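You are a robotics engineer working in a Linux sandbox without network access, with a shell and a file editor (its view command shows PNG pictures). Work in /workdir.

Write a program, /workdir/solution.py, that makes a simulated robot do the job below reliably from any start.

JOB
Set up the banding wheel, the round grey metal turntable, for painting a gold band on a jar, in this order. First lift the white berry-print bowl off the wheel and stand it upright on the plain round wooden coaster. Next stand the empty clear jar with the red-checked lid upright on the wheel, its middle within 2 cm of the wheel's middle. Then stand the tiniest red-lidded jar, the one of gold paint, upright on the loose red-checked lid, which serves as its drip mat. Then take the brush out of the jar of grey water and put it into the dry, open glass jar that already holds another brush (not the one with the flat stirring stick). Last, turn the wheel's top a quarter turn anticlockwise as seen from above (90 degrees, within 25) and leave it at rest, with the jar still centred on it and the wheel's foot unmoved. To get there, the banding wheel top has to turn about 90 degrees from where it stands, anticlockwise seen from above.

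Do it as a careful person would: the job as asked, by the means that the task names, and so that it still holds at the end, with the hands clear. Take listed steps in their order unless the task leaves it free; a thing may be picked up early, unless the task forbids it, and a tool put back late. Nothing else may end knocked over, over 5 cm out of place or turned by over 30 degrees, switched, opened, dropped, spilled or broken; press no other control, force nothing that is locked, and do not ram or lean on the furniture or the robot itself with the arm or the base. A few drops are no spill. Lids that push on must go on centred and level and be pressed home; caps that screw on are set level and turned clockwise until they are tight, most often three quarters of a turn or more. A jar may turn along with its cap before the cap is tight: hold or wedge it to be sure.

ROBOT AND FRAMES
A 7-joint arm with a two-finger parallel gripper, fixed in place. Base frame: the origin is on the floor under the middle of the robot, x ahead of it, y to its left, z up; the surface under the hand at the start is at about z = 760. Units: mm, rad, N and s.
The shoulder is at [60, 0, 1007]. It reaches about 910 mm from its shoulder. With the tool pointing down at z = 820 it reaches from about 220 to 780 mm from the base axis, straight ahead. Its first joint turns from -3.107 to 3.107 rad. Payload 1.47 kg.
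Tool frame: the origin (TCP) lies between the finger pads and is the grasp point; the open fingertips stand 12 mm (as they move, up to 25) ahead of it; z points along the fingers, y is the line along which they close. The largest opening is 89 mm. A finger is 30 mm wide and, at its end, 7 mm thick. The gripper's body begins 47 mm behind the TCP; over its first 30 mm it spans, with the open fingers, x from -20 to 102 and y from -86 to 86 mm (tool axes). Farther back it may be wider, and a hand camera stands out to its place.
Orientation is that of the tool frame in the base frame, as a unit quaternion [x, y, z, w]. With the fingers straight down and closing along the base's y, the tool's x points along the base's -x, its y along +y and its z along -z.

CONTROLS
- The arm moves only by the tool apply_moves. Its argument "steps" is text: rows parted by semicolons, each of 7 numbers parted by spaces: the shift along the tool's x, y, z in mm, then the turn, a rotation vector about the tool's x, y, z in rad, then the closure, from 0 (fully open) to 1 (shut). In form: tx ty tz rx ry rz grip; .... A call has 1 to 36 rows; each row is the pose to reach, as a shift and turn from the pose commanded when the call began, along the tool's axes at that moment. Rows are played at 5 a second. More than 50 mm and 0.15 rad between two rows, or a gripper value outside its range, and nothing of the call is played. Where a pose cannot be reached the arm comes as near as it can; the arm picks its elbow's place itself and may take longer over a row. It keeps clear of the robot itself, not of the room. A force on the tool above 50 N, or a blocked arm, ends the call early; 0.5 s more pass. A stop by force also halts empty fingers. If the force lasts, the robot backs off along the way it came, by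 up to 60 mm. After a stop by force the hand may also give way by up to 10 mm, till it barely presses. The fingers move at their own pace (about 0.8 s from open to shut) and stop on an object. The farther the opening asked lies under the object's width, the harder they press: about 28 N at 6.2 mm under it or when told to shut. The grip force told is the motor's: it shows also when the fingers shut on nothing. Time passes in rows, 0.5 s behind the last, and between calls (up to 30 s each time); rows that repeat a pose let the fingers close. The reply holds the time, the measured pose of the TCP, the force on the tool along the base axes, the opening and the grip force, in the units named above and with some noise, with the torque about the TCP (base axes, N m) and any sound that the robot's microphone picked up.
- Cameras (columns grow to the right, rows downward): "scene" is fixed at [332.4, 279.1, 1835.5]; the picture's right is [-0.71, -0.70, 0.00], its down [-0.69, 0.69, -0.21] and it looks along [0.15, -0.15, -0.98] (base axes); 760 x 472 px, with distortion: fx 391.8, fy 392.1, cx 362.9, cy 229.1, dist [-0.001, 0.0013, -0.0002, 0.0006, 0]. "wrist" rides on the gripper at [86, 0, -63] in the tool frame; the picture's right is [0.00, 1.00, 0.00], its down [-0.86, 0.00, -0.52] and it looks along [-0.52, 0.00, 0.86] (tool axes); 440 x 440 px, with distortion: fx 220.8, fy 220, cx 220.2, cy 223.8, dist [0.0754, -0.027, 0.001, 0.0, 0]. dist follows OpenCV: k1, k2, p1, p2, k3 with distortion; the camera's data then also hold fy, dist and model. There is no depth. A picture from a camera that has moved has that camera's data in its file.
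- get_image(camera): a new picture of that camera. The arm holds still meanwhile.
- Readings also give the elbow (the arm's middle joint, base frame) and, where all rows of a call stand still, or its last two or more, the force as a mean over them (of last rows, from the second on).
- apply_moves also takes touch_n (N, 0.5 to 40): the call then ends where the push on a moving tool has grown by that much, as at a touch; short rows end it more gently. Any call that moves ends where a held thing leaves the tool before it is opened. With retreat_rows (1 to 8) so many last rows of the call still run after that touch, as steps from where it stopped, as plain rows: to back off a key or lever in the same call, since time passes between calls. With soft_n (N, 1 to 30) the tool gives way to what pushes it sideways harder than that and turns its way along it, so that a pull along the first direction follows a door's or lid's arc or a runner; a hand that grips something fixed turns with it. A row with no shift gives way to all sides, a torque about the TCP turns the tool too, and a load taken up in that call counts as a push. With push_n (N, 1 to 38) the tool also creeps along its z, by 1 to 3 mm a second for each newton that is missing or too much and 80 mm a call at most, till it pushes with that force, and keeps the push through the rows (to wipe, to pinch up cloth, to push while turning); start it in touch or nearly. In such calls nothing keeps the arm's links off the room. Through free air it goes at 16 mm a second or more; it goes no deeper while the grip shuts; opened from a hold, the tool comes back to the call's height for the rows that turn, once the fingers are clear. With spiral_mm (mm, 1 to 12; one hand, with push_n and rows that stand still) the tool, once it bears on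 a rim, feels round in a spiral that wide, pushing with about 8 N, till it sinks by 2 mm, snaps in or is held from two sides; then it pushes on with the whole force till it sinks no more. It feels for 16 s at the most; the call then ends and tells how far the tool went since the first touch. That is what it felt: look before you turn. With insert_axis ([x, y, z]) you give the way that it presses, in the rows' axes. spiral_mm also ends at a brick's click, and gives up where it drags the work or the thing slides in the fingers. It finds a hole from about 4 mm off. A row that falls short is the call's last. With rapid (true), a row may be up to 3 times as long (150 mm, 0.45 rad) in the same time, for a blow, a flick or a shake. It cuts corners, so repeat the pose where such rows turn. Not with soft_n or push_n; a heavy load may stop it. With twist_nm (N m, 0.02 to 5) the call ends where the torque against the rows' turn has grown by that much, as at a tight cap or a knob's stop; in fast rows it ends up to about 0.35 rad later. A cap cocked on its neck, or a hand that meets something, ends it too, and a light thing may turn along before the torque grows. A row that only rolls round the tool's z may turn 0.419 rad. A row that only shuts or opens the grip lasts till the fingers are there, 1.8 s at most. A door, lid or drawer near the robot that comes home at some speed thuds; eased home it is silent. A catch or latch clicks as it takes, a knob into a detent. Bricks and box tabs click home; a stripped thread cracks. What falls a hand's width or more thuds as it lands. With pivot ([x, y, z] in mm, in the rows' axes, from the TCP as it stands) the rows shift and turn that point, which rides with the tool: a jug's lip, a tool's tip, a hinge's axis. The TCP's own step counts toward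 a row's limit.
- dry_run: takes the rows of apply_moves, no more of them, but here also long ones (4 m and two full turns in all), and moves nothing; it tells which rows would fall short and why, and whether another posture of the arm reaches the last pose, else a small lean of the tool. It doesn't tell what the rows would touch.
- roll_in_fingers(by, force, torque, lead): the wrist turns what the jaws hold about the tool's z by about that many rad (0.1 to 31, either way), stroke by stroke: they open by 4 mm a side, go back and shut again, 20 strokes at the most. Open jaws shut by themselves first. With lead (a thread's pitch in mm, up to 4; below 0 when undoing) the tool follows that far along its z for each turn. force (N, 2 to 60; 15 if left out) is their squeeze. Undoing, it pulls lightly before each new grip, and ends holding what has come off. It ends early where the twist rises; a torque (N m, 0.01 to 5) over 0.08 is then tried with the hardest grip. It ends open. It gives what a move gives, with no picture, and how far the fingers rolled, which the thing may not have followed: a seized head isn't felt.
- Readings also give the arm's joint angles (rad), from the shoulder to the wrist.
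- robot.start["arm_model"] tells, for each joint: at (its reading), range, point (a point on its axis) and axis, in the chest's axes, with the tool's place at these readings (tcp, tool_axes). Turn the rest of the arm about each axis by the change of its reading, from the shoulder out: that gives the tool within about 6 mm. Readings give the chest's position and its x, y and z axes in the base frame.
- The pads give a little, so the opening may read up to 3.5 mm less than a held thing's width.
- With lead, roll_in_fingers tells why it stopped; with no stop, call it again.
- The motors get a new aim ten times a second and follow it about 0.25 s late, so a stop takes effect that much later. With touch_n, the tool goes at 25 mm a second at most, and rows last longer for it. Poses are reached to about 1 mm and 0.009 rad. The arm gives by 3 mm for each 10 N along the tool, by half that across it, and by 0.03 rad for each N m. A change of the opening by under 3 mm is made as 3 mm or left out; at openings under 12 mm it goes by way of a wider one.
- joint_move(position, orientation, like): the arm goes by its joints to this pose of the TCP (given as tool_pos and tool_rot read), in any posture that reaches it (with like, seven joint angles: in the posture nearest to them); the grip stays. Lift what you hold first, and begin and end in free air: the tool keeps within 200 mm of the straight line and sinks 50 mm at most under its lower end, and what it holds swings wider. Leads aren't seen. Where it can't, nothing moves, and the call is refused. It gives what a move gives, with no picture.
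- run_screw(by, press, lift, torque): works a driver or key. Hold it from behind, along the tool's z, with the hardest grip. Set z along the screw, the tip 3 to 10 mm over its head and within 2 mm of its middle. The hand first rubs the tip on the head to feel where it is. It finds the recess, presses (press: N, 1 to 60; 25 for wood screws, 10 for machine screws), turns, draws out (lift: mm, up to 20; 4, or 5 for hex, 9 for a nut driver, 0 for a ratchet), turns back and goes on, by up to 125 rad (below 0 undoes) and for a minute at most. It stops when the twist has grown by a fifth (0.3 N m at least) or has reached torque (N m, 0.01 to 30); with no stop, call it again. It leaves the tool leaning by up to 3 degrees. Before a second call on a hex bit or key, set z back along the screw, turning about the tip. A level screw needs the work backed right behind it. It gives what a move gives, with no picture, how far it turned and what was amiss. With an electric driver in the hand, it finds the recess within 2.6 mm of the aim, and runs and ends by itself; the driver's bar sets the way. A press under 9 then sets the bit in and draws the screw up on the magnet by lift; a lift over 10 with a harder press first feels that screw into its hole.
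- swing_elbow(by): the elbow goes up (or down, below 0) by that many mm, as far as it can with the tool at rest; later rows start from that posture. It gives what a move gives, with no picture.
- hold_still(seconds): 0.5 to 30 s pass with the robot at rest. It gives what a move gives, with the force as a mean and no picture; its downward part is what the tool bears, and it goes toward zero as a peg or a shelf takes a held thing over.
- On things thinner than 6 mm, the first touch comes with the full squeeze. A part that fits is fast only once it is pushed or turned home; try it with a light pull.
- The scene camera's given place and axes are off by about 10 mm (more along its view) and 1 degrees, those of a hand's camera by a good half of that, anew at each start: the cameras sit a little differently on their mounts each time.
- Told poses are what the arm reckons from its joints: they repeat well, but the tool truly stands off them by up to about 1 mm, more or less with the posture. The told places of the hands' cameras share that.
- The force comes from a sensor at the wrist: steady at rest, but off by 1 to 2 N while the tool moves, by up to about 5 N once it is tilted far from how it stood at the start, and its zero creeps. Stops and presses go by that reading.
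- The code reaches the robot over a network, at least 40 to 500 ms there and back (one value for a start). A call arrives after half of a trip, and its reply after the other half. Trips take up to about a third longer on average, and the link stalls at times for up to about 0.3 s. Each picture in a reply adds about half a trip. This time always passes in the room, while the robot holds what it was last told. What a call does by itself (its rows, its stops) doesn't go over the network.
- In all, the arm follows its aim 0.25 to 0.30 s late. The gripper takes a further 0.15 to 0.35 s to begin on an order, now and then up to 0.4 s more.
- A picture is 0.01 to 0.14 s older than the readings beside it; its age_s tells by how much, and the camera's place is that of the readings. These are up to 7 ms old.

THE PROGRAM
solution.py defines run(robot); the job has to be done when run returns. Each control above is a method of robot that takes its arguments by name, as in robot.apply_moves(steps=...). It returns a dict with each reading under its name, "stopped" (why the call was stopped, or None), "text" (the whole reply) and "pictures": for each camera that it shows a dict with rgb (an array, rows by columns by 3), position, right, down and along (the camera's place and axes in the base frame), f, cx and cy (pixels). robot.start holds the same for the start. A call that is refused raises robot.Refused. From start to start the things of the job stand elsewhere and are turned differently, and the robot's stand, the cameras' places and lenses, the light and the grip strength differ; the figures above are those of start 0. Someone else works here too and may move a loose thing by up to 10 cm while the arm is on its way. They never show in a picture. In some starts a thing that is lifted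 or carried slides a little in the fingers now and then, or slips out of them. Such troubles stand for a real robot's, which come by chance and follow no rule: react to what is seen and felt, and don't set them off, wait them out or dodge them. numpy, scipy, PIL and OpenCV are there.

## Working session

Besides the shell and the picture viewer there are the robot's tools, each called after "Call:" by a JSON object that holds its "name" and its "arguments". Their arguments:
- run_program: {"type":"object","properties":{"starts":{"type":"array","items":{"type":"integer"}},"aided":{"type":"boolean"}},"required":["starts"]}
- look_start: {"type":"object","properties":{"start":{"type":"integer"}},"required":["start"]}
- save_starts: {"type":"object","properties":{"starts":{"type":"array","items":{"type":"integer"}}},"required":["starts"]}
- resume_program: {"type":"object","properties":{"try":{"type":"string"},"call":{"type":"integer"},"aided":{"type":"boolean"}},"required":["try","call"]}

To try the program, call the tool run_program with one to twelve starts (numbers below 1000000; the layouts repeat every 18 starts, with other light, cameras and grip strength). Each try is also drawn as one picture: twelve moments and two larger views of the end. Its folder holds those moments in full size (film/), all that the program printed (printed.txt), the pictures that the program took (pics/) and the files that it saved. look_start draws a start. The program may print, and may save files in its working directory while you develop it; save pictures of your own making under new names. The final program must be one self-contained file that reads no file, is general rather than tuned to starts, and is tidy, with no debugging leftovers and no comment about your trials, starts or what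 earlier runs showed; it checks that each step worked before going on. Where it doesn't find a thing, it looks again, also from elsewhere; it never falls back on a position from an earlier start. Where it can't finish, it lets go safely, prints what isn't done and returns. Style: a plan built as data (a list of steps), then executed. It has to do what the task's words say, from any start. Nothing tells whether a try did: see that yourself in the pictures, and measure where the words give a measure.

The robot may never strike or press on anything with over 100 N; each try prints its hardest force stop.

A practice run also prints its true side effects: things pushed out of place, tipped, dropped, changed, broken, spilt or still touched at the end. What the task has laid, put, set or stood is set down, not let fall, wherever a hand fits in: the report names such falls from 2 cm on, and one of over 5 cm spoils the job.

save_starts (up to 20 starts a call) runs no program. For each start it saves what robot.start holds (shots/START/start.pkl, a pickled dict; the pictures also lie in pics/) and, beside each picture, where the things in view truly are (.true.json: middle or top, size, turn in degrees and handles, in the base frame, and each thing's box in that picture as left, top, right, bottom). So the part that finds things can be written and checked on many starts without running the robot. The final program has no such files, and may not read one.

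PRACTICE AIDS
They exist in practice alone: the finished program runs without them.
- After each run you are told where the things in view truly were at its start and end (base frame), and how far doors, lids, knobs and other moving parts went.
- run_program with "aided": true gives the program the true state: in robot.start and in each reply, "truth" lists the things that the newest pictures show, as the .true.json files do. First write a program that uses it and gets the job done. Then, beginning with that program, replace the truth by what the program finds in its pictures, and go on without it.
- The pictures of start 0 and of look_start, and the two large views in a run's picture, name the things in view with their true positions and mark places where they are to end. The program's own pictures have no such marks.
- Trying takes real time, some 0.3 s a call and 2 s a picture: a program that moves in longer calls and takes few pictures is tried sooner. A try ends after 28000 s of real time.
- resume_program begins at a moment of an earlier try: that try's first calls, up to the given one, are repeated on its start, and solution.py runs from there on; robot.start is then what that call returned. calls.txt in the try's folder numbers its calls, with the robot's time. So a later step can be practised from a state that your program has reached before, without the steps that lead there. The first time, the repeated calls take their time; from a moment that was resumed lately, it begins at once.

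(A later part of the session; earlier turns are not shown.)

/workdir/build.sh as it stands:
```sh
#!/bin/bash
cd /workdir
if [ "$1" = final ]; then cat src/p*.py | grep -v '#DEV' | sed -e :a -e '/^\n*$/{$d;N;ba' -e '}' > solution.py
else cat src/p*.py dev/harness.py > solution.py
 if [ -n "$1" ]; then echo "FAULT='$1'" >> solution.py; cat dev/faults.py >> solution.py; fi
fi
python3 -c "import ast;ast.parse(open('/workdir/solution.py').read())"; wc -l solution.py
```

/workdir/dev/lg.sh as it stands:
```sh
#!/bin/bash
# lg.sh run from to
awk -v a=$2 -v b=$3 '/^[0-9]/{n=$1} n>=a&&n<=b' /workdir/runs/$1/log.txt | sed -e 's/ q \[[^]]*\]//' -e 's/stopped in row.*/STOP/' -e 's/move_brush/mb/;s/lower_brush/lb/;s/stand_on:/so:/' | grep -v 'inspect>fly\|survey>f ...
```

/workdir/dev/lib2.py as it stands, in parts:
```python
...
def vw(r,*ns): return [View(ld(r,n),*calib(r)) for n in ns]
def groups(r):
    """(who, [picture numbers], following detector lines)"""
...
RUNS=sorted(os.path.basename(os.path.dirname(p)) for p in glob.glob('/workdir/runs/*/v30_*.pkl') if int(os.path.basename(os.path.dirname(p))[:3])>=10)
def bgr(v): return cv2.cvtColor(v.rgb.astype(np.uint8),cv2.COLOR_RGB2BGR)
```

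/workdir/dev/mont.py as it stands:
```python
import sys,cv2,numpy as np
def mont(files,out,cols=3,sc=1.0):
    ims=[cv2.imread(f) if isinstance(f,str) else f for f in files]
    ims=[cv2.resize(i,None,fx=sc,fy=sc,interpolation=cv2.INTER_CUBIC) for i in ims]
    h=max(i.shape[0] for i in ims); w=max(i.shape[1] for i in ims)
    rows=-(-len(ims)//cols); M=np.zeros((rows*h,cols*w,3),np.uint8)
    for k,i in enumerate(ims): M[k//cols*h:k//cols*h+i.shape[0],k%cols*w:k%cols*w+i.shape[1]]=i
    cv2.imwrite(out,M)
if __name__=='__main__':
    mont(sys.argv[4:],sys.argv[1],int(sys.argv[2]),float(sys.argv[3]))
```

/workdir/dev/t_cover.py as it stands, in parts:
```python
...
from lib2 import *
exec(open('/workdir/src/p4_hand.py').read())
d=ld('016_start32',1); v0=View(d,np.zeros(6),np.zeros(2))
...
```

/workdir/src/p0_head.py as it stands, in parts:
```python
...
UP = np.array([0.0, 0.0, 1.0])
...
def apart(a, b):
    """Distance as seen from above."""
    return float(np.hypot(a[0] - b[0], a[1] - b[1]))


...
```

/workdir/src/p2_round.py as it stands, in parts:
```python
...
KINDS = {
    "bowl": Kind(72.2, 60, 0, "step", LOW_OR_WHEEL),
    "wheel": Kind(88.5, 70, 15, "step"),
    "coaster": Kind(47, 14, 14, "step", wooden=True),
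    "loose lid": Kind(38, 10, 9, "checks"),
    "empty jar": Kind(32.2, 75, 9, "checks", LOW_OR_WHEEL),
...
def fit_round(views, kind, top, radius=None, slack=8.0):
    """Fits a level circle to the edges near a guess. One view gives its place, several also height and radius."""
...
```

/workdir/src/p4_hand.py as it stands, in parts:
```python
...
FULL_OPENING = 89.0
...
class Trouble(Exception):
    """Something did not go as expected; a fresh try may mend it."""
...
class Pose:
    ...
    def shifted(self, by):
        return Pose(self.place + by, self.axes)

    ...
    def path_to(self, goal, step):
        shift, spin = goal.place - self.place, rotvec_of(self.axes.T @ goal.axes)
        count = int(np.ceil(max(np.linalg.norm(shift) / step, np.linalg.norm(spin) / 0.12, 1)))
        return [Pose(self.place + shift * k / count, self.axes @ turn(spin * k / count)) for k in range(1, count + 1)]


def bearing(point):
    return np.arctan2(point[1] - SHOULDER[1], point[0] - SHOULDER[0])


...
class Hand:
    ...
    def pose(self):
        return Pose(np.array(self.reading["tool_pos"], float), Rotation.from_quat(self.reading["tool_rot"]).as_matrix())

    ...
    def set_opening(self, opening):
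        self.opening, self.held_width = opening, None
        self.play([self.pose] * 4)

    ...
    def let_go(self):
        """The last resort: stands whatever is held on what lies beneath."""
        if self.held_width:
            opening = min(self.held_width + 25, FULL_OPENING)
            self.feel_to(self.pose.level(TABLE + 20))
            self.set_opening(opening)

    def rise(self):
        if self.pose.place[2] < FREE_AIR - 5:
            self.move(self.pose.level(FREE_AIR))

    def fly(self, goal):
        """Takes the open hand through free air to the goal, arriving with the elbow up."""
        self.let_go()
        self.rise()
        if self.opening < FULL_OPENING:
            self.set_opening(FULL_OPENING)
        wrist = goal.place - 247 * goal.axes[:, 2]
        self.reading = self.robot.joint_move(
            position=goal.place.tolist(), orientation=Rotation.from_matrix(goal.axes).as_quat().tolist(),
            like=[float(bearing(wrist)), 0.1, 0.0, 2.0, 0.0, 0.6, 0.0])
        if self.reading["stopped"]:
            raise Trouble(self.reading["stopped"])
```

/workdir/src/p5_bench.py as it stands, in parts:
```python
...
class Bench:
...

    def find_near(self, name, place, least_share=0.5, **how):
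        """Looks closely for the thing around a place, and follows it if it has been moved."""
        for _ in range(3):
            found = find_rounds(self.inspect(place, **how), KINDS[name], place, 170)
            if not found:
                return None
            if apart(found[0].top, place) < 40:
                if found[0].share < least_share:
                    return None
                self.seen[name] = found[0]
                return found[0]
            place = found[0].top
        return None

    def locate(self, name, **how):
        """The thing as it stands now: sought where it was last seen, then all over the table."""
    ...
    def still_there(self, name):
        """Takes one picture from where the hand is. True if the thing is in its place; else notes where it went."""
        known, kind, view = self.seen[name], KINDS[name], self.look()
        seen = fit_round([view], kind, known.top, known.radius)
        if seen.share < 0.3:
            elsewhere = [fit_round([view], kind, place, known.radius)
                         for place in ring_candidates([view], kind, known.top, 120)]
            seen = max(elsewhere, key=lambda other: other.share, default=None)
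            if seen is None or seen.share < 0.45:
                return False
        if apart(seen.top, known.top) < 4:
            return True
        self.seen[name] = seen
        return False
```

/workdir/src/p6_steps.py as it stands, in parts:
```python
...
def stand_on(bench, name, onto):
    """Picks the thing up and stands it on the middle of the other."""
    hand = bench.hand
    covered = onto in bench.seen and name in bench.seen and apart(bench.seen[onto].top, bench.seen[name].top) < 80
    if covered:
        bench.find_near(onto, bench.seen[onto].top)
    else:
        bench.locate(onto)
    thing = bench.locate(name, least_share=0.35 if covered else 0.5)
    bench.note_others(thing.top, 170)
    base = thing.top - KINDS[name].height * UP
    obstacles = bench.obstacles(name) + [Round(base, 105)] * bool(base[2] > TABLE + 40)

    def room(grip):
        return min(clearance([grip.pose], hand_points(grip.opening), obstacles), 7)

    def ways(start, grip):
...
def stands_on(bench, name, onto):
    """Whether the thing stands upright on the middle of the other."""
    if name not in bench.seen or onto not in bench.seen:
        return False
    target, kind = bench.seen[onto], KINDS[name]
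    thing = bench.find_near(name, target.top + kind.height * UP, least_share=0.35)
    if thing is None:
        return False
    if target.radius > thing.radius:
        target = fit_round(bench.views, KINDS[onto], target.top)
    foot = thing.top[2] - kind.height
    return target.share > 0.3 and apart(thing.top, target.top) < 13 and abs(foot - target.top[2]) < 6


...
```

```bash
cd /workdir && for r in 017_start46 017_start47 017_start48 017_start49; do echo == $r; cat runs/$r/printed.txt; grep -n REFUSED runs/$r/log.txt | cut -c1-260; done
```

```text
== 017_start46
FAULT slip bowl 29
stand the bowl on the coaster: it slipped out of the fingers
done: stand the bowl on the coaster
done: note how the bare wheel stands
stand the empty jar on the middle of the wheel: the camera can't be brought into place
FAULT slip empty jar 13
stand the empty jar on the middle of the wheel: it slipped out of the fingers
done: stand the empty jar on the middle of the wheel
FAULT slip paint jar 18
stand the paint jar on the loose lid: it slipped out of the fingers
done: stand the paint jar on the loose lid
FAULT slip brush 23
move the brush into the dry brush jar: it slipped out of the fingers
done: move the brush into the dry brush jar
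done: turn the wheel a quarter turn anticlockwise
137:93 stand_on:785>inspect>fly joint_move REFUSED it found no way there; nothing moved
== 017_start47
FAULT slip bowl 10
stand the bowl on the coaster: it slipped out of the fingers
stand the bowl on the coaster: the bowl has been moved
done: stand the bowl on the coaster
done: note how the bare wheel stands
FAULT slip empty jar 20
stand the empty jar on the middle of the wheel: it slipped out of the fingers
done: stand the empty jar on the middle of the wheel
FAULT slip paint jar 23
stand the paint jar on the loose lid: it slipped out of the fingers
done: stand the paint jar on the loose lid
FAULT slip brush 13
move the brush into the dry brush jar: it slipped out of the fingers
done: move the brush into the dry brush jar
done: turn the wheel a quarter turn anticlockwise
== 017_start48
FAULT slip bowl 28
stand the bowl on the coaster: it slipped out of the fingers
stand the bowl on the coaster: the camera can't be brought into place
done: stand the bowl on the coaster
done: note how the bare wheel stands
FAULT slip empty jar 23
stand the empty jar on the middle of the wheel: it slipped out of the fingers
done: stand the empty jar on the middle of the wheel
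FAULT slip paint jar 20
stand the paint jar on the loose lid: it slipped out of the fingers
done: stand the paint jar on the loose lid
FAULT slip brush 14
move the brush into the dry brush jar: it slipped out of the fingers
done: move the brush into the dry brush jar
done: turn the wheel a quarter turn anticlockwise
96:62 stand_on:785>inspect>fly joint_move REFUSED it found no way there; nothing moved
== 017_start49
FAULT slip bowl 15
stand the bowl on the coaster: it slipped out of the fingers
done: stand the bowl on the coaster
done: note how the bare wheel stands
FAULT slip empty jar 16
stand the empty jar on the middle of the wheel: it slipped out of the fingers
done: stand the empty jar on the middle of the wheel
FAULT slip paint jar 8
stand the paint jar on the loose lid: it slipped out of the fingers
stand the paint jar on the loose lid: there is no room or reach to take the paint jar to the loose lid
done: stand the paint jar on the loose lid
FAULT slip brush 17
move the brush into the dry brush jar: it slipped out of the fingers
done: move the brush into the dry brush jar
done: turn the wheel a quarter turn anticlockwise
```

```bash
cd /workdir && sed -n 125,142p runs/017_start46/log.txt | cut -c1-220; echo; sed -n 84,102p runs/017_start48/log.txt | cut -c1-220
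```

```text
83 stands_on>inspect>fly>rise t=139.7 [217.2, 421.8, 1000.4] w 40.0 F [-0.1, 0.1, 0.1] q [0.9, -0.3, 0.3, 2.3, 0.1, 0.8, 1.5] 
84 stands_on>inspect>fly t=141.9 [217.1, 421.9, 1000.2] w 88.3 F [-0.2, 0.1, 0.1] q [0.9, -0.3, 0.3, 2.3, 0.1, 0.8, 1.5] 
85 stands_on>inspect>fly t=143.6 [96.3, 479.6, 1033.3] w 88.3 F [-0.4, 0.3, 0.0] q [1.2, -0.1, 0.6, 2.1, -0.7, 1.1, 0.7] 
86 stands_on>inspect pic 32
87 stands_on>inspect>fly t=145.9 [294.2, 407.7, 1024.2] w 88.3 F [0.2, -0.2, 0.1] q [1.3, -0.3, -0.4, 2.3, 0.5, 0.9, -0.5] 
88 stands_on>inspect pic 33
       find_rounds bowl [([247.2 501.9 835.5] r72.5 s0.96), ([247.2 502.  835.5] r72.5 s0.96)]
89 inspect>fly t=148.4 [423.8, 486.2, 1024.6] w 88.3 F [0.0, -0.3, 0.3] q [1.8, 0.2, -0.8, 1.9, -0.9, 0.8, 0.7] 
90 inspect pic 34
91 inspect>fly t=151.6 [567.8, 335.5, 1014.7] w 88.3 F [-0.1, -0.1, -0.1] q [-0.1, 0.1, 0.6, 2.0, 0.8, 0.5, -0.7] 
92 inspect pic 35
       find_rounds wheel [([581.7 468.4 828.1] r89.0 s0.68), ([584.9 457.1 832. ] r87.3 s0.36), ([575.3 457.7 830.1] r86.1 s0.33)]
93 stand_on:785>inspect>fly joint_move REFUSED it found no way there; nothing moved
94 stand_on:785>inspect>fly t=152.8 [545.0, 333.2, 1016.2] w 88.3 F [0.1, -0.2, -0.4] q [-0.1, 0.1, 0.6, 2.1, 0.8, 0.6, -0.7] 
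95 stand_on:785>inspect pic 36
96 stands_on>inspect>fly t=156.1 [430.9, 469.7, 1054.0] w 88.3 F [-0.3, -0.4, 0.1] q [1.9, 0.2, -0.9, 1.9, -0.8, 0.8, 0.6] 
97 stands_on>inspect pic 37
98 stands_on>inspect>fly t=159.2 [543.4, 356.5, 1044.4] w 88.3 F [-0.1, 0.0, -0.5] q [-0.0, 0.1, 0.6, 2.0, 0.7, 0.6, -0.6] 

53 stands_on>inspect pic 21
       find_rounds bowl [([501.4 580.9 891.4] r72.1 s0.31), ([497.5 440.6 892.9] r69.6 s0.31)]
54 stands_on>inspect>fly t=86.3 [370.5, 500.9, 1028.2] w 88.8 F [0.2, -0.1, -0.5] q [0.8, -0.0, 0.2, 2.2, -1.2, 0.4, 1.0] 
55 stands_on>inspect pic 22
56 stands_on>inspect>fly t=90.0 [484.3, 394.3, 1038.8] w 88.8 F [0.2, 0.1, -0.3] q [0.6, -0.0, -0.0, 2.1, 1.3, 0.7, -1.0] 
57 stands_on>inspect pic 23
       find_rounds bowl [([558.4 403.4 889.8] r72.2 s0.62), ([550.4 430.5 824.8] r71.2 s0.33)]
58 stands_on>inspect>fly t=93.3 [428.9, 370.6, 1027.9] w 88.8 F [0.0, -0.1, -0.4] q [0.2, -0.3, 0.6, 2.4, -0.8, 0.4, 0.7] 
59 stands_on>inspect pic 24
60 stands_on>inspect>fly t=96.3 [518.7, 241.9, 1038.7] w 88.8 F [0.0, -0.3, -0.4] q [0.7, -0.2, -0.4, 2.3, 1.0, 0.7, -0.9] 
61 stands_on>inspect pic 25
       find_rounds bowl [([557.7 403.5 890.4] r72.2 s0.90), ([561.4 403.  884. ] r74.1 s0.65)]
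62 stand_on:785>inspect>fly joint_move REFUSED it found no way there; nothing moved
63 stand_on:785>inspect>fly t=98.8 [392.5, 416.5, 1018.7] w 88.8 F [0.2, -0.2, -0.6] q [1.3, -0.1, -0.6, 2.2, 0.7, 0.7, -0.7] 
64 stand_on:785>inspect pic 26
65 stands_on>inspect>fly t=101.5 [192.0, 528.2, 1028.4] w 88.8 F [-0.1, -0.5, -0.8] q [1.6, 0.0, -0.1, 2.0, -0.9, 1.0, 0.8] 
66 stands_on>inspect pic 27
67 stands_on>inspect>fly t=104.9 [375.3, 438.9, 1019.1] w 88.8 F [0.1, -0.3, -0.2] q [1.2, -0.1, -0.4, 2.1, 0.7, 0.7, -0.6] 
68 stands_on>inspect pic 28
```

```bash
cd /workdir && dev/lg.sh 017_start47 20 100; echo ======; grep -n "dry" runs/017_start49/log.txt | cut -c1-200 | head -60
```

```text
       find_rounds coaster [([407.4 287.  774.1] r46.9 s1.00), ([407.4 287.  774.2] r46.9 s1.00)]
       find_rounds bowl [([581.6 419.3 889.7] r73.3 s0.88), ([558.9 413.4 826.8] r69.4 s0.31)]
       lidded_jars []
25 so:799>fly t=39.2 [499.0, 352.8, 1022.2] w 88.9 F [-2.4, 2.4, 0.8] 
26 so:800 dry every row is in reach
27 so:806 t=43.6 [514.4, 364.8, 954.0] w 40.3 F [-1.3, 1.1, 0.4] 
28 so:807>still_there pic 13
29 so:809 t=47.3 [527.2, 376.1, 887.2] w 40.3 F [-1.1, 1.0, -0.2] 
30 so:812>grip t=49.5 [527.1, 376.2, 887.3] w 6.5 F [-1.0, 1.1, 0.3] 
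31 so:814 t=50.6 [527.3, 376.2, 901.9] w 6.5 F [-0.8, 0.9, -1.6] 
      T finished berry bowl [580.0, 419.0, 874.0] -91.0 0 
32 so:816 t=51.8 [527.3, 376.0, 911.4] w 6.5 F [-0.5, 0.6, -1.9] 
      T finished berry bowl [580.0, 419.0, 884.0] -91.0 0 
33 so:816 t=53.8 [527.2, 375.9, 911.1] w 20.1 F [-1.3, 0.4, -0.4] 
      T finished berry bowl [579.0, 418.0, 860.0] -91.0 0 
34 so:816 t=55.1 [527.0, 375.9, 971.1] w 20.1 F [-0.5, 0.8, 0.0] 
35 so:816 t=56.9 [527.5, 375.2, 970.9] w 0.0 F [-0.8, 0.9, 0.0] 
       find_rounds bowl [([583.3 419.8 890. ] r73.8 s0.31)]
       find_rounds bowl [([580.6 417.8 889.6] r73.4 s0.83)]
       find_rounds bowl [([568.8 410.8 819.2] r72.3 s0.34), ([573.2 398.1 828.1] r73.1 s0.31), ([584.  420.2 889.3] r74.1 s0.38)]
       find_rounds bowl [([580.8 419.1 890.2] r73.3 s0.91), ([580.9 419.  890.1] r73.3 s0.85)]
       find_rounds coaster [([407.2 287.3 774.1] r47.0 s0.97)]
       find_rounds bowl [([581.2 417.9 889.1] r73.3 s0.90), ([581.2 417.8 889.1] r73.3 s0.87)]
       lidded_jars []
62 so:799>fly t=93.4 [499.0, 352.1, 1020.4] w 88.9 F [-2.4, 2.5, -0.5] 
63 so:800 dry every row is in reach
64 so:806 t=97.7 [512.8, 362.8, 954.1] w 39.9 F [-1.2, 0.9, 0.2] 
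65 so:807>still_there pic 26
       find_rounds bowl []
       find_rounds bowl [([584.2 420.9 889.5] r74.7 s0.31)]
       find_rounds bowl [([580.7 417.9 889.9] r73.1 s0.89)]
       find_rounds coaster [([407.5 287.2 774.1] r46.9 s0.98), ([407.4 287.2 774.1] r46.9 s0.97)]
       find_rounds bowl [([580.8 417.8 890.4] r73.1 s0.90), ([581.  416.5 888.9] r74.0 s0.46)]
       lidded_jars []
88 so:799>fly t=128.3 [498.7, 352.4, 1022.7] w 88.9 F [-2.4, 2.9, 0.2] 
89 so:800 dry every row is in reach
90 so:806 t=132.6 [513.2, 362.7, 955.0] w 39.9 F [-1.0, 1.0, 0.2] 
91 so:807>still_there pic 37
92 so:809 t=136.3 [526.6, 374.4, 887.1] w 39.9 F [-0.7, 0.8, 0.2] 
93 so:812>grip t=138.5 [526.5, 374.5, 887.1] w 6.5 F [-1.1, 1.0, 0.3] 
94 so:814 t=139.7 [526.5, 374.0, 902.8] w 6.5 F [-0.7, 0.8, -2.3] 
      T finished berry bowl [579.0, 417.0, 875.0] -92.0 1 
95 so:816 t=140.6 [526.8, 375.5, 913.1] w 6.5 F [-0.8, 1.2, -1.7] 
      T finished berry bowl [579.0, 418.0, 885.0] -91.0 0 
96 so:817 t=143.0 [353.4, 242.6, 911.0] w 6.5 F [-0.9, 1.0, -2.0] 
      T finished berry bowl [406.0, 286.0, 883.0] -91.0 0 
97 so:819>still_there pic 38
98 so:820>set_down t=147.4 [354.9, 243.8, 831.7] w 6.5 F [-0.8, 1.1, -1.4] STOP
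      T finished berry bowl [407.0, 287.0, 804.0] -90.0 0 
99 so:820>set_down t=149.4 [354.1, 243.1, 831.5] w 39.9 F [-1.1, 0.9, 0.0] 
100 so:820>set_down t=150.9 [340.3, 231.3, 899.2] w 39.9 F [-0.8, 1.0, 0.1] 
======
50:26 stand_on:800 dry every row is in reach
88:55 stand_on:800 dry every row is in reach
128:86 stand_on:800 dry every row is in reach
166:115 stand_on:800 dry every row is in reach
200:141 stand_on:800 dry every row is in reach
284:209 stand_on:800 dry every row is in reach
328:244 move_brush:930 dry every row is in reach
385:289 move_brush:930 dry every row is in reach
```

```bash
cd /workdir && dev/lg.sh 017_start49 125 215 260; grep -n "lidded_jars" runs/017_start49/log.txt | cut -c1-400
```

```text
125 so:820>set_down t=236.8 [580.2, 470.4, 882.4] w 88.8 F [0.0, 0.2, 0.0] 
126 so:820>set_down t=238.6 [580.1, 470.2, 962.4] w 88.8 F [0.0, 0.1, 0.0] 
       find_rounds empty jar [([580.1 469.9 902. ] r32.2 s0.72)]
       find_rounds loose lid [([362.2 189.  768.5] r38.1 s0.97)]
       find_rounds paint jar [([ 667.4 -155.9  812.8] r21.4 s0.89), ([ 753.5 -276.6  820.4] r22.3 s0.45)]
       lidded_jars [([ 742.  -269.9  844.9] r34.7 s0.91), ([702.1 -22.5 851.3] r38.7 s0.71), ([702.  -22.5 851.4] r38.8 s0.74), ([701.4 -22.4 853.1] r38.5 s0.59), ([ 742.1 -269.9  844.9] r34.7 s0.88), ([ 742.2 -269.9  844.8] r34.7 s0.88), ([ 729.1 -272.5  859.
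140 so:799>fly t=262.4 [556.7, -126.9, 1008.8] w 88.8 F [-0.6, 0.1, 0.0] 
141 so:800 dry every row is in reach
142 so:806 t=265.5 [667.9, -155.6, 880.6] w 68.9 F [-0.1, 0.4, -0.3] 
143 so:807>still_there pic 49
144 so:809 t=270.2 [666.8, -156.0, 800.9] w 68.9 F [-0.1, 0.4, -0.1] 
145 so:812>grip t=272.6 [666.9, -156.1, 801.2] w 42.8 F [0.0, 0.5, -0.2] 
146 so:814 t=274.0 [668.0, -155.9, 815.8] w 42.8 F [-0.2, 0.3, -1.1] 
      T small paint jar [668.0, -157.0, 806.0] -90.0 0 
147 so:816 t=275.3 [667.7, -156.0, 824.0] w 42.8 F [0.0, 0.0, -1.1] 
      T small paint jar [667.0, -157.0, 814.0] -90.0 0 
148 so:816 t=277.3 [667.7, -156.0, 824.1] w 56.3 F [-0.1, 0.0, -0.4] 
      T small paint jar [667.0, -157.0, 791.0] -91.0 0 
149 so:816 t=278.9 [667.5, -156.2, 884.4] w 56.3 F [0.2, 0.5, -0.2] 
150 so:816 t=281.4 [667.6, -156.2, 884.2] w 0.0 F [0.0, 0.4, 0.0] 
       find_rounds paint jar [([375.  176.1 817. ] r21.6 s0.35)]
       find_rounds paint jar []
       find_rounds loose lid [([362.2 188.7 767.7] r38.1 s0.98)]
       find_rounds paint jar [([376.3 180.5 817.9] r21.4 s0.35)]
       lidded_jars [([350.7 224.2 858. ] r27.9 s0.51), ([383.2 162.3 835.2] r30.6 s0.53)]
169 so:799>fly t=311.2 [336.2, 158.3, 1024.3] w 88.8 F [0.2, 0.1, -0.4] 
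       find_rounds paint jar [([375.8 182.1 818.1] r21.6 s0.33)]
       find_rounds paint jar []
       find_rounds loose lid [([362.4 188.8 768. ] r38.1 s0.95)]
       find_rounds paint jar [([377.  186.5 817.9] r21.9 s0.35)]
       find_rounds paint jar [([ 667.5 -156.1  814.1] r21.6 s0.97), ([ 794.1 -583.1  821.2] r21.4 s0.35), ([578.8 470.7 886.6] r21.0 s0.40)]
       lidded_jars [([ 741.5 -269.6  846.2] r34.6 s0.92), ([701.9 -22.6 852.3] r39.0 s0.88), ([701.9 -22.6 852.3] r39.0 s0.88), ([1002.1 -349.2  862.9] r40.1 s0.58), ([ 741.5 -269.6  846.1] r34.6 s0.92)]
       find_rounds paint jar [([ 667.9 -156.   812.9] r21.6 s0.91), ([ 746.5 -279.   821.7] r22.2 s0.43)]
       lidded_jars [([ 741.7 -269.9  845.3] r34.7 s0.88), ([701.8 -22.5 851.8] r38.9 s0.80), ([701.8 -22.5 851.8] r38.9 s0.79), ([ 741.7 -269.9  845.4] r34.7 s0.88), ([701.3 -22.2 853.7] r38.5 s0.68), ([ 741.8 -270.   845.3] r34.7 s0.88), ([ 741.8 -269.9  845.
208 so:799>fly t=367.9 [557.0, -127.2, 1008.8] w 88.8 F [0.2, 0.0, -0.3] 
209 so:800 dry every row is in reach
210 so:806 t=371.1 [668.0, -156.7, 880.5] w 68.9 F [-0.2, 0.5, -0.3] 
211 so:807>still_there pic 77
212 so:809 t=375.8 [668.3, -155.5, 801.0] w 68.9 F [0.0, 0.6, -0.3] 
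213 so:812>grip t=378.1 [668.3, -155.5, 801.1] w 42.3 F [-0.1, 0.6, -0.6] 
214 so:814 t=379.5 [667.4, -156.1, 815.8] w 42.3 F [-0.2, 0.5, -1.2] 
      T small paint jar [666.0, -157.0, 806.0] -91.0 1 
215 so:816 t=381.1 [668.2, -155.9, 855.9] w 42.3 F [-0.2, 0.1, -1.3] 
      T small paint jar [667.0, -156.0, 847.0] -91.0 0 
37:       lidded_jars [([ 741.8 -269.8  845.6] r34.6 s0.91), ([756.2 -98.5 841.7] r32.1 s0.88), ([702.1 -22.8 852.2] r39.0 s0.90), ([702.1 -22.8 852.2] r39.0 s0.89), ([756.3 -98.5 841.7] r32.1 s0.88)]
48:       lidded_jars []
86:       lidded_jars []
126:       lidded_jars [([702.2 -22.5 852.1] r39.0 s0.93), ([702.2 -22.5 852.1] r39.0 s0.92), ([ 741.4 -269.7  845.3] r34.6 s0.81), ([756.3 -98.6 840.8] r32.1 s0.88), ([ 741.5 -269.7  845.2] r34.6 s0.81), ([756.3 -98.6 840.8] r32.2 s0.89), ([702.2 -22.5 852.1] r39.0 s0.93), ([702.2 -22.4 852.2] r38.9 s0.81)]
164:       lidded_jars [([757.8 -95.4 841.2] r32.0 s0.87), ([701.8 -22.7 851.8] r39.0 s0.83), ([701.8 -22.7 851.7] r39.0 s0.83), ([ 742.  -270.   844.7] r34.7 s0.90), ([757.7 -95.4 841.3] r32.0 s0.87), ([757.9 -95.4 841. ] r32.0 s0.86), ([701.8 -22.7 851.8] r39.0 s0.83)]
198:       lidded_jars [([ 742.  -269.9  844.9] r34.7 s0.91), ([702.1 -22.5 851.3] r38.7 s0.71), ([702.  -22.5 851.4] r38.8 s0.74), ([701.4 -22.4 853.1] r38.5 s0.59), ([ 742.1 -269.9  844.9] r34.7 s0.88), ([ 742.2 -269.9  844.8] r34.7 s0.88), ([ 729.1 -272.5  859. ] r32.9 s0.54)]
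235:       lidded_jars [([350.7 224.2 858. ] r27.9 s0.51), ([383.2 162.3 835.2] r30.6 s0.53)]
276:       lidded_jars [([ 741.5 -269.6  846.2] r34.6 s0.92), ([701.9 -22.6 852.3] r39.0 s0.88), ([701.9 -22.6 852.3] r39.0 s0.88), ([1002.1 -349.2  862.9] r40.1 s0.58), ([ 741.5 -269.6  846.1] r34.6 s0.92)]
282:       lidded_jars [([ 741.7 -269.9  845.3] r34.7 s0.88), ([701.8 -22.5 851.8] r38.9 s0.80), ([701.8 -22.5 851.8] r38.9 s0.79), ([ 741.7 -269.9  845.4] r34.7 s0.88), ([701.3 -22.2 853.7] r38.5 s0.68), ([ 741.8 -270.   845.3] r34.7 s0.88), ([ 741.8 -269.9  845.3] r34.7 s0.89)]
```

```bash
cd /workdir && cat > /tmp/t.py <<'E'
import sys; sys.path.insert(0,'/workdir/dev')
from lib2 import *
r='017_start47'
for n,known in ((13,[581.6,419.3,889.7]),(26,[581.2,417.9,889.1]),(37,[580.8,417.8,890.4])):
    v=vw(r,n)[0]
    s=fit_round([v],KINDS['bowl'],np.array(known),73.3)
    print(n,s, apart(s.top,known), v.place)
ims=[bgr(v) for v in vw(r,13,26,37)]
cv2.imwrite('/tmp/a.png',np.hstack(ims))
E
python3 /tmp/t.py
```

```text
13 Round(top=array([580.81, 420.94, 889.7 ]), radius=np.float64(73.3), share=np.float64(0.5138888888888888)) 1.8252688751024702 [ 556.33  285.53 1011.12]
26 Round(top=array([581.52, 422.86, 889.1 ]), radius=np.float64(73.3), share=np.float64(0.4027777777777778)) 4.971742568818854 [ 555.22  283.62 1011.12]
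37 Round(top=array([580.09, 419.27, 890.4 ]), radius=np.float64(73.3), share=np.float64(0.625)) 1.6389956945893869 [ 555.14  283.24 1011.81]
```

```bash
cd /workdir && cat > /tmp/t.py <<'E'
import sys; sys.path.insert(0,'/workdir/dev')
from lib2 import *
for r in RUNS:
    if r[:3] not in('016','017','011','010'): continue
    out=[]
    for who,ns,lines in groups(r):
        for l in lines:
            if who.startswith('stands_on') and l.startswith('find_rounds'):
                m=re.match(r'find_rounds ([a-z ]+) \[(.*)',l)
                s=re.findall(r's(\d\.\d\d)',m[2])
                out.append(m[1][:5]+':'+'/'.join(s[:1]))
    print(r,' '.join(out))
E
python3 /tmp/t.py; ls runs | wc -l
```

```text
010_start0 bowl:0.97 empty:0.88 paint:0.80
011_start28 bowl:0.90 empty:0.84 paint:0.79
011_start29 bowl:0.97 empty:0.83 paint:0.79
011_start30 bowl:0.99 empty:0.85 paint:0.83
011_start33 bowl:0.93 empty:0.85 paint:0.72
011_start34 bowl:0.94 empty:0.82 paint:0.78
011_start35 bowl:0.92 empty:0.86 paint:0.81
011_start37 bowl:0.93 empty:0.82 paint:0.82
016_start20 bowl:0.94 empty:0.88 paint:0.80
016_start29 bowl:0.98 empty:0.88 paint:0.79
016_start31 bowl:0.92 empty:0.85 paint:0.76
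016_start32 bowl:0.97 empty:0.78 paint:0.81
016_start38 bowl:0.98 empty:0.85 paint:0.78
016_start39 bowl:0.99 empty:0.88 paint:0.79
016_start40 bowl:0.98 empty:0.86 paint:0.80
016_start41 bowl:0.98 empty:0.83 paint:0.81
016_start42 bowl:0.92 empty:0.86 paint:0.80
016_start43 bowl:0.78 empty:0.85 paint:0.76
016_start44 bowl:0.92 empty:0.86 paint:0.76
016_start45 bowl:0.92 empty:0.83 paint:0.78
017_start46 bowl:0.32 bowl:0.40 bowl:0.39 bowl:0.40 bowl:0.35 bowl:0.62 bowl:0.96 empty: empty: empty: empty:0.86 paint: paint: paint:0.76 bowl:0.89 empty:0.81 paint:0.77
017_start47 bowl:0.31 bowl:0.83 bowl:0.34 bowl:0.91 bowl: bowl:0.31 bowl:0.89 bowl:0.90 empty: empty: empty:0.84 paint: paint: paint:0.76 bowl:0.95 empty:0.78 paint:0.80
017_start48 bowl:0.33 bowl:0.97 bowl:0.90 bowl:0.31 bowl:0.62 bowl:0.90 bowl: bowl:0.99 empty: empty: empty:0.85 paint: paint:0.31 paint:0.81 bowl:0.97 empty:0.87 paint:0.77
017_start49 bowl: bowl: bowl:0.83 empty: empty: empty:0.72 paint:0.35 paint: paint:0.33 paint: paint:0.78 bowl:0.79 empty:0.79 paint:0.77
63
```

```bash
cd /workdir && ls runs | tr '\n' ' '; grep -l -i "slip\|left the tool" runs/*/printed.txt runs/*/log.txt 2>/dev/null; for d in runs/*start20; do echo == $d; tail -30 $d/printed.txt | cut -c1-220; done
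```

```text
002_start0 003_start0 004_start0 005_start0 006_start0 006_start4 006_start9 007_start1 007_start2 007_start3 007_start4 007_start5 007_start6 007_start7 007_start8 008_start10 008_start11 008_start12 008_start13 008_start14 008_start15 008_start16 008_start17 009_start18 009_start19 009_start20 009_start21 009_start22 009_start23 009_start24 009_start25 009_start26 009_start27 010_start0 011_start28 011_start29 011_start30 011_start31 011_start32 011_start33 011_start34 011_start35 011_start37 012_start34 013_start34 014_start34 015_start34 016_start20 016_start29 016_start31 016_start32 016_start38 016_start39 016_start40 016_start41 016_start42 016_start43 016_start44 016_start45 017_start46 017_start47 017_start48 017_start49 runs/017_start46/printed.txt
runs/017_start47/printed.txt
runs/017_start48/printed.txt
runs/017_start49/printed.txt
runs/009_start20/log.txt
== runs/009_start20
== runs/016_start20
done: stand the bowl on the coaster
done: stand the empty jar on the middle of the wheel
done: stand the paint jar on the loose lid
done: move the brush into the dry brush jar
done: turn the wheel a quarter turn anticlockwise
```

```bash
cd /workdir && grep -n -B14 -A14 -i "slip\|left the tool" runs/009_start20/log.txt | cut -c1-220 | head -80; ls runs/009_start20 | head -20
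```

```text
1-BOWL
2-   close t=34.2 tcp [526.5 376.8 887.4] rel [ -0.7  -58.73  43.85] tilt 0 z [829.0, 891.0] w 6.5 F [-0.5, 0.8, 0.2] 
3-   lift15 t=36.5 tcp [526.9 377.2 901.8] rel [  0.08 -58.8   44.35] tilt 0 z [844.0, 905.0] w 6.5 F [-0.4, 0.7, -1.8] 
4-   lift t=38.1 tcp [527.3 377.2 917.4] rel [ -0.23 -58.4   44.16] tilt 0 z [860.0, 921.0] w 6.5 F [0.4, 0.6, -1.8] 
5-   half t=41.2 tcp [449.2 405.8 916.9] rel [  0.11 -58.67  43.5 ] tilt 0 z [859.0, 921.0] w 6.5 F [-0.5, 0.3, -1.5] 
6-   over t=43.0 tcp [372.4 435.3 917.7] rel [ -0.06 -58.17  46.57] tilt 0 z [857.0, 919.0] w 6.5 F [0.1, 0.8, -2.1] 
7-   low t=46.8 tcp [372.  434.9 852.1] rel [  0.03 -58.6   47.11] tilt 0 z [792.0, 853.0] w 6.5 F [0.1, 0.2, -1.4] 
8-   touch t=49.3 tcp [372.3 435.7 834.1] rel [ -0.23 -58.68  47.  ] tilt 0 z [774.0, 835.0] w 6.5 F [0.3, 0.4, -1.5] stopped in row 7: the force on the tool changed by as much as was asked; the commanded pose now lies o
9-   open t=51.7 tcp [372.4 435.8 834. ] rel [ -0.19 -58.93  46.41] tilt 0 z [774.0, 835.0] w 39.9 F [0.3, 0.8, 0.3] 
10-JAR
11-   close t=80.0 tcp [ 755.8 -149.3  824.5] rel [-5.71  0.16 17.62] tilt 0 z [769.0, 843.0] w 65.7 F [0.3, 1.4, 0.1] 
12-   lift15 t=82.3 tcp [ 755.9 -149.2  839. ] rel [-4.99 -0.18 18.33] tilt 0 z [783.0, 857.0] w 65.7 F [0.1, 0.8, -1.8] 
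13:!! short lift [ 756. -149.  929.] [ 756.2 -148.5  908.2] [-0.113, 0.724, -0.112, 1.255, -0.01, 0.92, 0.337] stopped in row 4: the held thing left the tool; the commanded pose is now the measured one
14:   lift t=84.1 tcp [ 756.2 -148.5  908.2] rel [-26.08   0.81  98.81] tilt 0 z [769.0, 843.0] w 23.9 F [-0.8, 1.2, -0.8] stopped in row 4: the held thing left the tool; the commanded pose is now the measured one
15-   half t=88.7 tcp [667.  135.8 911.3] rel [ 36.69 290.88 119.01] tilt 0 z [769.0, 843.0] w 0.0 F [0.0, 1.2, 0.1] 
16-   over t=92.0 tcp [580.2 419.8 915.2] rel [-239.9   553.41   50.43] tilt 0 z [769.0, 843.0] w 0.0 F [0.2, 1.0, 0.0] 
17-   low t=95.0 tcp [580.7 419.9 904.7] rel [-241.01  551.86   38.52] tilt 0 z [769.0, 843.0] w 0.0 F [0.2, 1.0, 0.0] 
18-   touch t=97.8 tcp [579.5 420.5 874.3] rel [-231.24  553.76    4.51] tilt 0 z [769.0, 843.0] w 0.0 F [0.2, 0.8, 0.1] 
19-   open t=100.7 tcp [579.7 420.4 874.4] rel [-231.36  553.56    4.58] tilt 0 z [769.0, 843.0] w 88.9 F [0.3, 0.9, -0.1] 
20-SMALL
21-   close t=120.4 tcp [ 666.2 -207.3  803.2] rel [-2.29 -0.2  10.97] tilt 0 z [769.0, 814.0] w 42.9 F [-0.3, 0.6, -0.1] 
22-   lift15 t=122.8 tcp [ 665.2 -207.3  817.9] rel [-2.42 -0.2  11.66] tilt 0 z [784.0, 829.0] w 42.9 F [0.0, 0.3, -1.0] 
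23-   lift t=124.6 tcp [ 666.5 -206.4  863.6] rel [-1.63 -0.54 11.49] tilt 1 z [829.0, 875.0] w 42.9 F [0.1, 0.7, -1.3] 
24-   half t=129.0 tcp [502.4  35.3 863.6] rel [-2.43  0.23 11.35] tilt 0 z [829.0, 875.0] w 42.9 F [0.2, 1.0, -0.6] 
25-   over t=132.3 tcp [337.5 277.2 862.6] rel [-1.8   0.52 11.46] tilt 0 z [828.0, 874.0] w 42.9 F [0.3, 0.6, -0.9] 
26-   low t=135.8 tcp [338.4 276.1 824. ] rel [-2.4  -0.2  11.76] tilt 1 z [790.0, 835.0] w 42.9 F [0.6, 0.7, -0.8] 
27-   touch t=138.3 tcp [338.7 276.7 804.5] rel [-1.6  -0.04 11.4 ] tilt 1 z [770.0, 816.0] w 42.9 F [0.1, 0.7, 0.7] stopped in row 7: the force on the tool changed by as much as was asked; the commanded pose now lies on
28-   open t=140.9 tcp [338.7 276.8 804.5] rel [-1.67  0.03 11.38] tilt 0 z [770.0, 815.0] w 69.5 F [0.2, 1.1, 0.0] 
calls.txt
film
film.png
log.txt
pics
printed.txt
solution.py
v01_wrist_s0.pkl
v02_wrist_s1.pkl
v03_wrist_s2.pkl
v04_wrist_s3.pkl
v05_wrist_s4.pkl
v06_scene_s.pkl
v07_wrist_bowl.pkl
v08_wrist_pre.pkl
v09_wrist_down.pkl
v10_wrist_close.pkl
v11_wrist_lift.pkl
v12_wrist_over.pkl
v13_scene_over.pkl
```

```bash
cd /workdir && python3 - <<'E'
import re
def sub(f,a,b):
    s=open(f).read(); assert s.count(a)==1,(f,a,s.count(a)); open(f,'w').write(s.replace(a,b))
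sub('src/p4_hand.py','''    def fly(self, goal):
        """Takes the open hand through free air to the goal, arriving with the elbow up."""
        self.let_go()
        self.rise()
        if self.opening < FULL_OPENING:
            self.set_opening(FULL_OPENING)
        wrist = goal.place - 247 * goal.axes[:, 2]
        self.reading = self.robot.joint_move(
            position=goal.place.tolist(), orientation=Rotation.from_matrix(goal.axes).as_quat().tolist(),
            like=[float(bearing(wrist)), 0.1, 0.0, 2.0, 0.0, 0.6, 0.0])
        if self.reading["stopped"]:
            raise Trouble(self.reading["stopped"])
''','''    def _swing(self, goal):
        wrist = goal.place - 247 * goal.axes[:, 2]
        self.reading = self.robot.joint_move(
            position=goal.place.tolist(), orientation=Rotation.from_matrix(goal.axes).as_quat().tolist(),
            like=[float(bearing(wrist)), 0.1, 0.0, 2.0, 0.0, 0.6, 0.0])
        if self.reading["stopped"]:
            raise Trouble(self.reading["stopped"])

    def fly(self, goal):
        """Takes the open hand through free air to the goal, arriving with the elbow up; in two hops if need be."""
        self.let_go()
        self.rise()
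        if self.opening < FULL_OPENING:
            self.set_opening(FULL_OPENING)
        try:
            self._swing(goal)
        except self.robot.Refused:
            path = self.pose.path_to(goal, 10)
            self._swing(path[len(path) // 2].shifted(30 * UP))
            self._swing(goal)
''')
sub('src/p5_bench.py','def find_near(self, name, place, least_share=0.5, **how):','def find_near(self, name, place, **how):')
sub('src/p5_bench.py','if found[0].share < least_share:','if found[0].share < 0.5:')
sub('src/p5_bench.py','if apart(seen.top, known.top) < 4:','if apart(seen.top, known.top) < np.clip(0.1 * kind.radius, 4, 7):')
sub('src/p6_steps.py','thing = bench.locate(name, least_share=0.35 if covered else 0.5)','thing = bench.locate(name)')
sub('src/p6_steps.py','target.top + kind.height * UP, least_share=0.35)','target.top + kind.height * UP)')
E
./build.sh moved
```

```text
1156 solution.py
```

Call:
{"name": "run_program", "arguments": {"starts": [46,47,48,49], "aided": true}}

```text
start 46: the program ran to its end; ended at 411 s after 264 calls; force stops 0; side effects: none; picture: runs/018_start46/film.png
truly, at the start (base frame, mm): finished berry bowl middle [580.0, 470.0, 860.0], turned -90.0 degrees; plain coaster middle [247.0, 505.0, 767.0], turned 18.0 degrees; empty jar middle [756.0, -99.0, 806.0], turned -90.0 degrees; banding wheel top [580.0, 470.0, 830.0], turned -90.0 degrees; small paint jar middle [666.0, -157.0, 791.0], turned -90.0 degrees; spare lid middle [295.0, 246.0, 765.0], turned 18.0 degrees; 25 mm flat brush middle [855.0, 79.0, 869.0], turned -53.0 degrees; brush jar middle [908.0, -55.0, 805.0], turned -73.0 degrees; banding wheel top middle [580.0, 470.0, 823.0], turned to 0.0 degrees (shut 0.0, open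 360.0); cotton wad middle [589.0, -26.0, 774.0]; cotton wad middle [606.0, -48.0, 786.0]; glue jar lid middle [702.0, -23.0, 851.0], turned -90.0 degrees; flat paper bag middle [715.0, 222.0, 766.0], turned -90.0 degrees; flat paper bag middle [718.0, 216.0, 762.0], turned -90.0 degrees
truly, at the end (base frame, mm): finished berry bowl middle [248.0, 504.0, 804.0], turned -63.0 degrees; empty jar middle [581.0, 471.0, 866.0], turned 48.0 degrees; small paint jar middle [295.0, 245.0, 793.0], turned -29.0 degrees; spare lid middle [295.0, 246.0, 765.0], turned 18.0 degrees; 25 mm flat brush middle [890.0, -70.0, 876.0], turned -136.0 degrees; brush jar middle [908.0, -55.0, 805.0], turned -73.0 degrees; banding wheel top middle [580.0, 470.0, 823.0], turned to 90.0 degrees (shut 0.0, open 360.0); glue jar lid middle [702.0, -23.0, 851.0], turned -90.0 degrees; tulip middle [981.0, -115.0, 907.0], turned -91.0 degrees; 20 mm flat brush middle [925.0, -82.0, 860.0], turned -60.0 degrees; tulip middle [989.0, -148.0, 907.0], turned -88.0 degrees; glue jar middle [702.0, -23.0, 811.0], turned -90.0 degrees; rinse water jar middle [845.0, 93.0, 823.0], turned -65.0 degrees; tulip middle [1015.0, -125.0, 907.0], turned -90.0 degrees; beeswax jar lid middle [741.0, -271.0, 844.0], turned -77.0 degrees; glass vase middle [995.0, -129.0, 845.0], turned -90.0 degrees
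truly, parts that move: banding wheel top turns from 0 (shut) to 360 (open) degrees: 0 at the start, -1.1 to 90.7 on the way, 90 at the end
FAULT moved coaster [-11. -59.   0.]
FAULT moved bowl [62. 26.  0.]
stand the bowl on the coaster: the bowl has been moved
done: stand the bowl on the coaster
done: note how the bare wheel stands
FAULT moved wheel [ 12. -45.   0.]
FAULT moved empty jar [-46.  60.   0.]
stand the empty jar on the middle of the wheel: the empty jar has been moved
done: stand the empty jar on the middle of the wheel
FAULT moved loose lid [27. 41.  0.]
FAULT moved paint jar [-84.  -7.   0.]
stand the paint jar on the loose lid: the paint jar has been moved
done: stand the paint jar on the loose lid
done: move the brush into the dry brush jar
done: turn the wheel a quarter turn anticlockwise

start 47: the program ran to its end; ended at 408 s after 267 calls; force stops 0; side effects: none; picture: runs/018_start47/film.png
truly, at the start (base frame, mm): finished berry bowl middle [580.0, 420.0, 860.0], turned -90.0 degrees; plain coaster middle [406.0, 287.0, 767.0], turned 4.0 degrees; empty jar middle [756.0, -149.0, 806.0], turned -90.0 degrees; banding wheel top [580.0, 420.0, 830.0], turned -90.0 degrees; small paint jar middle [666.0, -207.0, 791.0], turned -90.0 degrees; spare lid middle [332.0, 123.0, 765.0], turned 71.0 degrees; 25 mm flat brush middle [855.0, 29.0, 869.0], turned -53.0 degrees; brush jar middle [908.0, -105.0, 805.0], turned -73.0 degrees; banding wheel top middle [580.0, 420.0, 823.0], turned to 0.0 degrees (shut 0.0, open 360.0); berry print dish middle [397.0, -201.0, 781.0], turned -90.0 degrees; woven mat middle [420.0, -210.0, 764.0], turned -94.0 degrees; twist of napkin middle [516.0, -201.0, 770.0], turned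 -90.0 degrees; crumpled plastic film middle [548.0, -173.0, 777.0], its own corners [[492.0, -58.0, 768.0], [514.0, -279.0, 770.0], [611.0, -292.0, 770.0], [564.0, -102.0, 768.0]], 97% lying open; 34 mm flat brush middle [428.0, -398.0, 774.0], turned -155.0 degrees; small paint jar lid middle [666.0, -207.0, 811.0], turned -90.0 degrees; cotton pad middle [613.0, -133.0, 778.0]
truly, at the end (base frame, mm): finished berry bowl middle [406.0, 286.0, 804.0], turned -90.0 degrees; empty jar middle [580.0, 421.0, 866.0], turned 54.0 degrees; small paint jar middle [332.0, 123.0, 793.0], turned -47.0 degrees; spare lid middle [332.0, 123.0, 765.0], turned 71.0 degrees; 25 mm flat brush middle [891.0, -123.0, 876.0], turned -134.0 degrees; brush jar middle [908.0, -105.0, 805.0], turned -73.0 degrees; banding wheel top middle [580.0, 420.0, 823.0], turned to 91.4 degrees (shut 0.0, open 360.0); glue jar lid middle [702.0, -73.0, 851.0], turned -90.0 degrees; tulip middle [981.0, -164.0, 907.0], turned -91.0 degrees; 20 mm flat brush middle [927.0, -130.0, 860.0], turned -58.0 degrees; glue jar middle [702.0, -73.0, 811.0], turned -90.0 degrees; tulip middle [989.0, -198.0, 907.0], turned -88.0 degrees; rinse water jar middle [845.0, 43.0, 823.0], turned -65.0 degrees; tulip middle [1015.0, -174.0, 907.0], turned -90.0 degrees; glass vase middle [995.0, -179.0, 845.0], turned -90.0 degrees; beeswax jar lid middle [741.0, -320.0, 844.0], turned -77.0 degrees
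truly, parts that move: banding wheel top turns from 0 (shut) to 360 (open) degrees: 0 at the start, -1.9 to 92 on the way, 91.4 at the end
FAULT moved coaster [ 97. -14.   0.]
FAULT moved bowl [ -9. -20.   0.]
stand the bowl on the coaster: the bowl has been moved
done: stand the bowl on the coaster
done: note how the bare wheel stands
FAULT moved wheel [-47.  18.   0.]
FAULT moved empty jar [-8. 54.  0.]
stand the empty jar on the middle of the wheel: the empty jar has been moved
done: stand the empty jar on the middle of the wheel
FAULT moved loose lid [ 18. -69.   0.]
FAULT moved paint jar [-36.  36.   0.]
stand the paint jar on the loose lid: the paint jar has been moved
done: stand the paint jar on the loose lid
done: move the brush into the dry brush jar
done: turn the wheel a quarter turn anticlockwise

start 48: the program ran to its end; ended at 421 s after 275 calls; force stops 0; side effects: none; picture: runs/018_start48/film.png
truly, at the start (base frame, mm): finished berry bowl middle [580.0, 420.0, 860.0], turned -90.0 degrees; plain coaster middle [355.0, 559.0, 767.0], turned 100.0 degrees; empty jar middle [756.0, -149.0, 806.0], turned -90.0 degrees; banding wheel top [580.0, 420.0, 830.0], turned -90.0 degrees; small paint jar middle [666.0, -207.0, 791.0], turned -90.0 degrees; spare lid middle [442.0, 184.0, 765.0], turned 146.0 degrees; 25 mm flat brush middle [855.0, 29.0, 869.0], turned -53.0 degrees; brush jar middle [908.0, -105.0, 805.0], turned -73.0 degrees; banding wheel top middle [580.0, 420.0, 823.0], turned to 0.0 degrees (shut 0.0, open 360.0); flat paper bag middle [715.0, 172.0, 766.0], turned -90.0 degrees; flat paper bag middle [718.0, 166.0, 762.0], turned -90.0 degrees; banding wheel middle [580.0, 420.0, 785.0], turned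 -90.0 degrees; cotton wad middle [589.0, -76.0, 774.0]; glue jar lid middle [702.0, -73.0, 851.0], turned -90.0 degrees; cotton wad middle [606.0, -98.0, 786.0]
truly, at the end (base frame, mm): finished berry bowl middle [357.0, 561.0, 804.0], turned -66.0 degrees; empty jar middle [579.0, 421.0, 866.0], turned 52.0 degrees; small paint jar middle [444.0, 184.0, 793.0], turned 15.0 degrees; spare lid middle [442.0, 184.0, 765.0], turned 146.0 degrees; 25 mm flat brush middle [891.0, -123.0, 876.0], turned -134.0 degrees; brush jar middle [908.0, -105.0, 805.0], turned -73.0 degrees; banding wheel top middle [580.0, 420.0, 823.0], turned to 92.7 degrees (shut 0.0, open 360.0); glue jar lid middle [702.0, -73.0, 851.0], turned -90.0 degrees; tulip middle [981.0, -165.0, 907.0], turned -91.0 degrees; 20 mm flat brush middle [927.0, -130.0, 860.0], turned -58.0 degrees; glue jar middle [702.0, -73.0, 811.0], turned -90.0 degrees; tulip middle [989.0, -198.0, 907.0], turned -88.0 degrees; rinse water jar middle [845.0, 43.0, 823.0], turned -65.0 degrees; tulip middle [1015.0, -175.0, 907.0], turned -90.0 degrees; glass vase middle [995.0, -179.0, 845.0], turned -90.0 degrees; beeswax jar lid middle [741.0, -321.0, 844.0], turned -77.0 degrees
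truly, parts that move: banding wheel top turns from 0 (shut) to 360 (open) degrees: 0 at the start, 0 to 93.7 on the way, 92.7 at the end
FAULT moved coaster [ 75. -36.   0.]
FAULT moved bowl [11. 12.  0.]
stand the bowl on the coaster: the bowl has been moved
done: stand the bowl on the coaster
done: note how the bare wheel stands
FAULT moved wheel [-21. -76.   0.]
FAULT moved empty jar [-13.  16.   0.]
stand the empty jar on the middle of the wheel: the empty jar has been moved
done: stand the empty jar on the middle of the wheel
FAULT moved loose lid [10. 64.  0.]
FAULT moved paint jar [-32.   2.   0.]
stand the paint jar on the loose lid: the paint jar has been moved
done: stand the paint jar on the loose lid
done: move the brush into the dry brush jar
done: turn the wheel a quarter turn anticlockwise

start 49: the program ran to its end; ended at 463 s after 254 calls; force stops 0; side effects: none; picture: runs/018_start49/film.png
truly, at the start (base frame, mm): finished berry bowl middle [580.0, 470.0, 860.0], turned -90.0 degrees; plain coaster middle [318.0, 340.0, 767.0], turned -116.0 degrees; empty jar middle [756.0, -99.0, 806.0], turned -90.0 degrees; banding wheel top [580.0, 470.0, 830.0], turned -90.0 degrees; small paint jar middle [666.0, -157.0, 791.0], turned -90.0 degrees; spare lid middle [362.0, 189.0, 765.0], turned -173.0 degrees; 25 mm flat brush middle [855.0, 79.0, 869.0], turned -53.0 degrees; brush jar middle [908.0, -55.0, 805.0], turned -73.0 degrees; banding wheel top middle [580.0, 470.0, 823.0], turned to 0.0 degrees (shut 0.0, open 360.0); banding wheel middle [580.0, 470.0, 785.0], turned -90.0 degrees
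truly, at the end (base frame, mm): finished berry bowl middle [318.0, 340.0, 804.0], turned -81.0 degrees; empty jar middle [581.0, 471.0, 866.0], turned 52.0 degrees; small paint jar middle [362.0, 187.0, 793.0], turned -44.0 degrees; spare lid middle [362.0, 189.0, 765.0], turned -173.0 degrees; 25 mm flat brush middle [890.0, -71.0, 876.0], turned -135.0 degrees; brush jar middle [908.0, -55.0, 805.0], turned -73.0 degrees; banding wheel top middle [580.0, 470.0, 823.0], turned to 91.9 degrees (shut 0.0, open 360.0); glue jar lid middle [702.0, -23.0, 851.0], turned -90.0 degrees; tulip middle [981.0, -115.0, 907.0], turned -91.0 degrees; 20 mm flat brush middle [926.0, -81.0, 860.0], turned -59.0 degrees; tulip middle [989.0, -148.0, 907.0], turned -88.0 degrees; glue jar middle [702.0, -23.0, 811.0], turned -90.0 degrees; rinse water jar middle [845.0, 93.0, 823.0], turned -65.0 degrees; tulip middle [1015.0, -125.0, 907.0], turned -90.0 degrees; beeswax jar lid middle [741.0, -271.0, 844.0], turned -77.0 degrees; glass vase middle [995.0, -129.0, 845.0], turned -90.0 degrees
truly, parts that move: banding wheel top turns from 0 (shut) to 360 (open) degrees: 0 at the start, -0.3 to 92.5 on the way, 91.9 at the end
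FAULT moved coaster [  0. -17.   0.]
FAULT moved bowl [-51.  10.   0.]
stand the bowl on the coaster: the bowl has been moved
done: stand the bowl on the coaster
done: note how the bare wheel stands
FAULT moved wheel [-37.  11.   0.]
FAULT moved empty jar [ 72. -40.   0.]
stand the empty jar on the middle of the wheel: the empty jar has been moved
done: stand the empty jar on the middle of the wheel
FAULT moved loose lid [-69.   5.   0.]
FAULT moved paint jar [ 32. -42.   0.]
stand the paint jar on the loose lid: the paint jar has been moved
done: stand the paint jar on the loose lid
done: move the brush into the dry brush jar
done: turn the wheel a quarter turn anticlockwise
```

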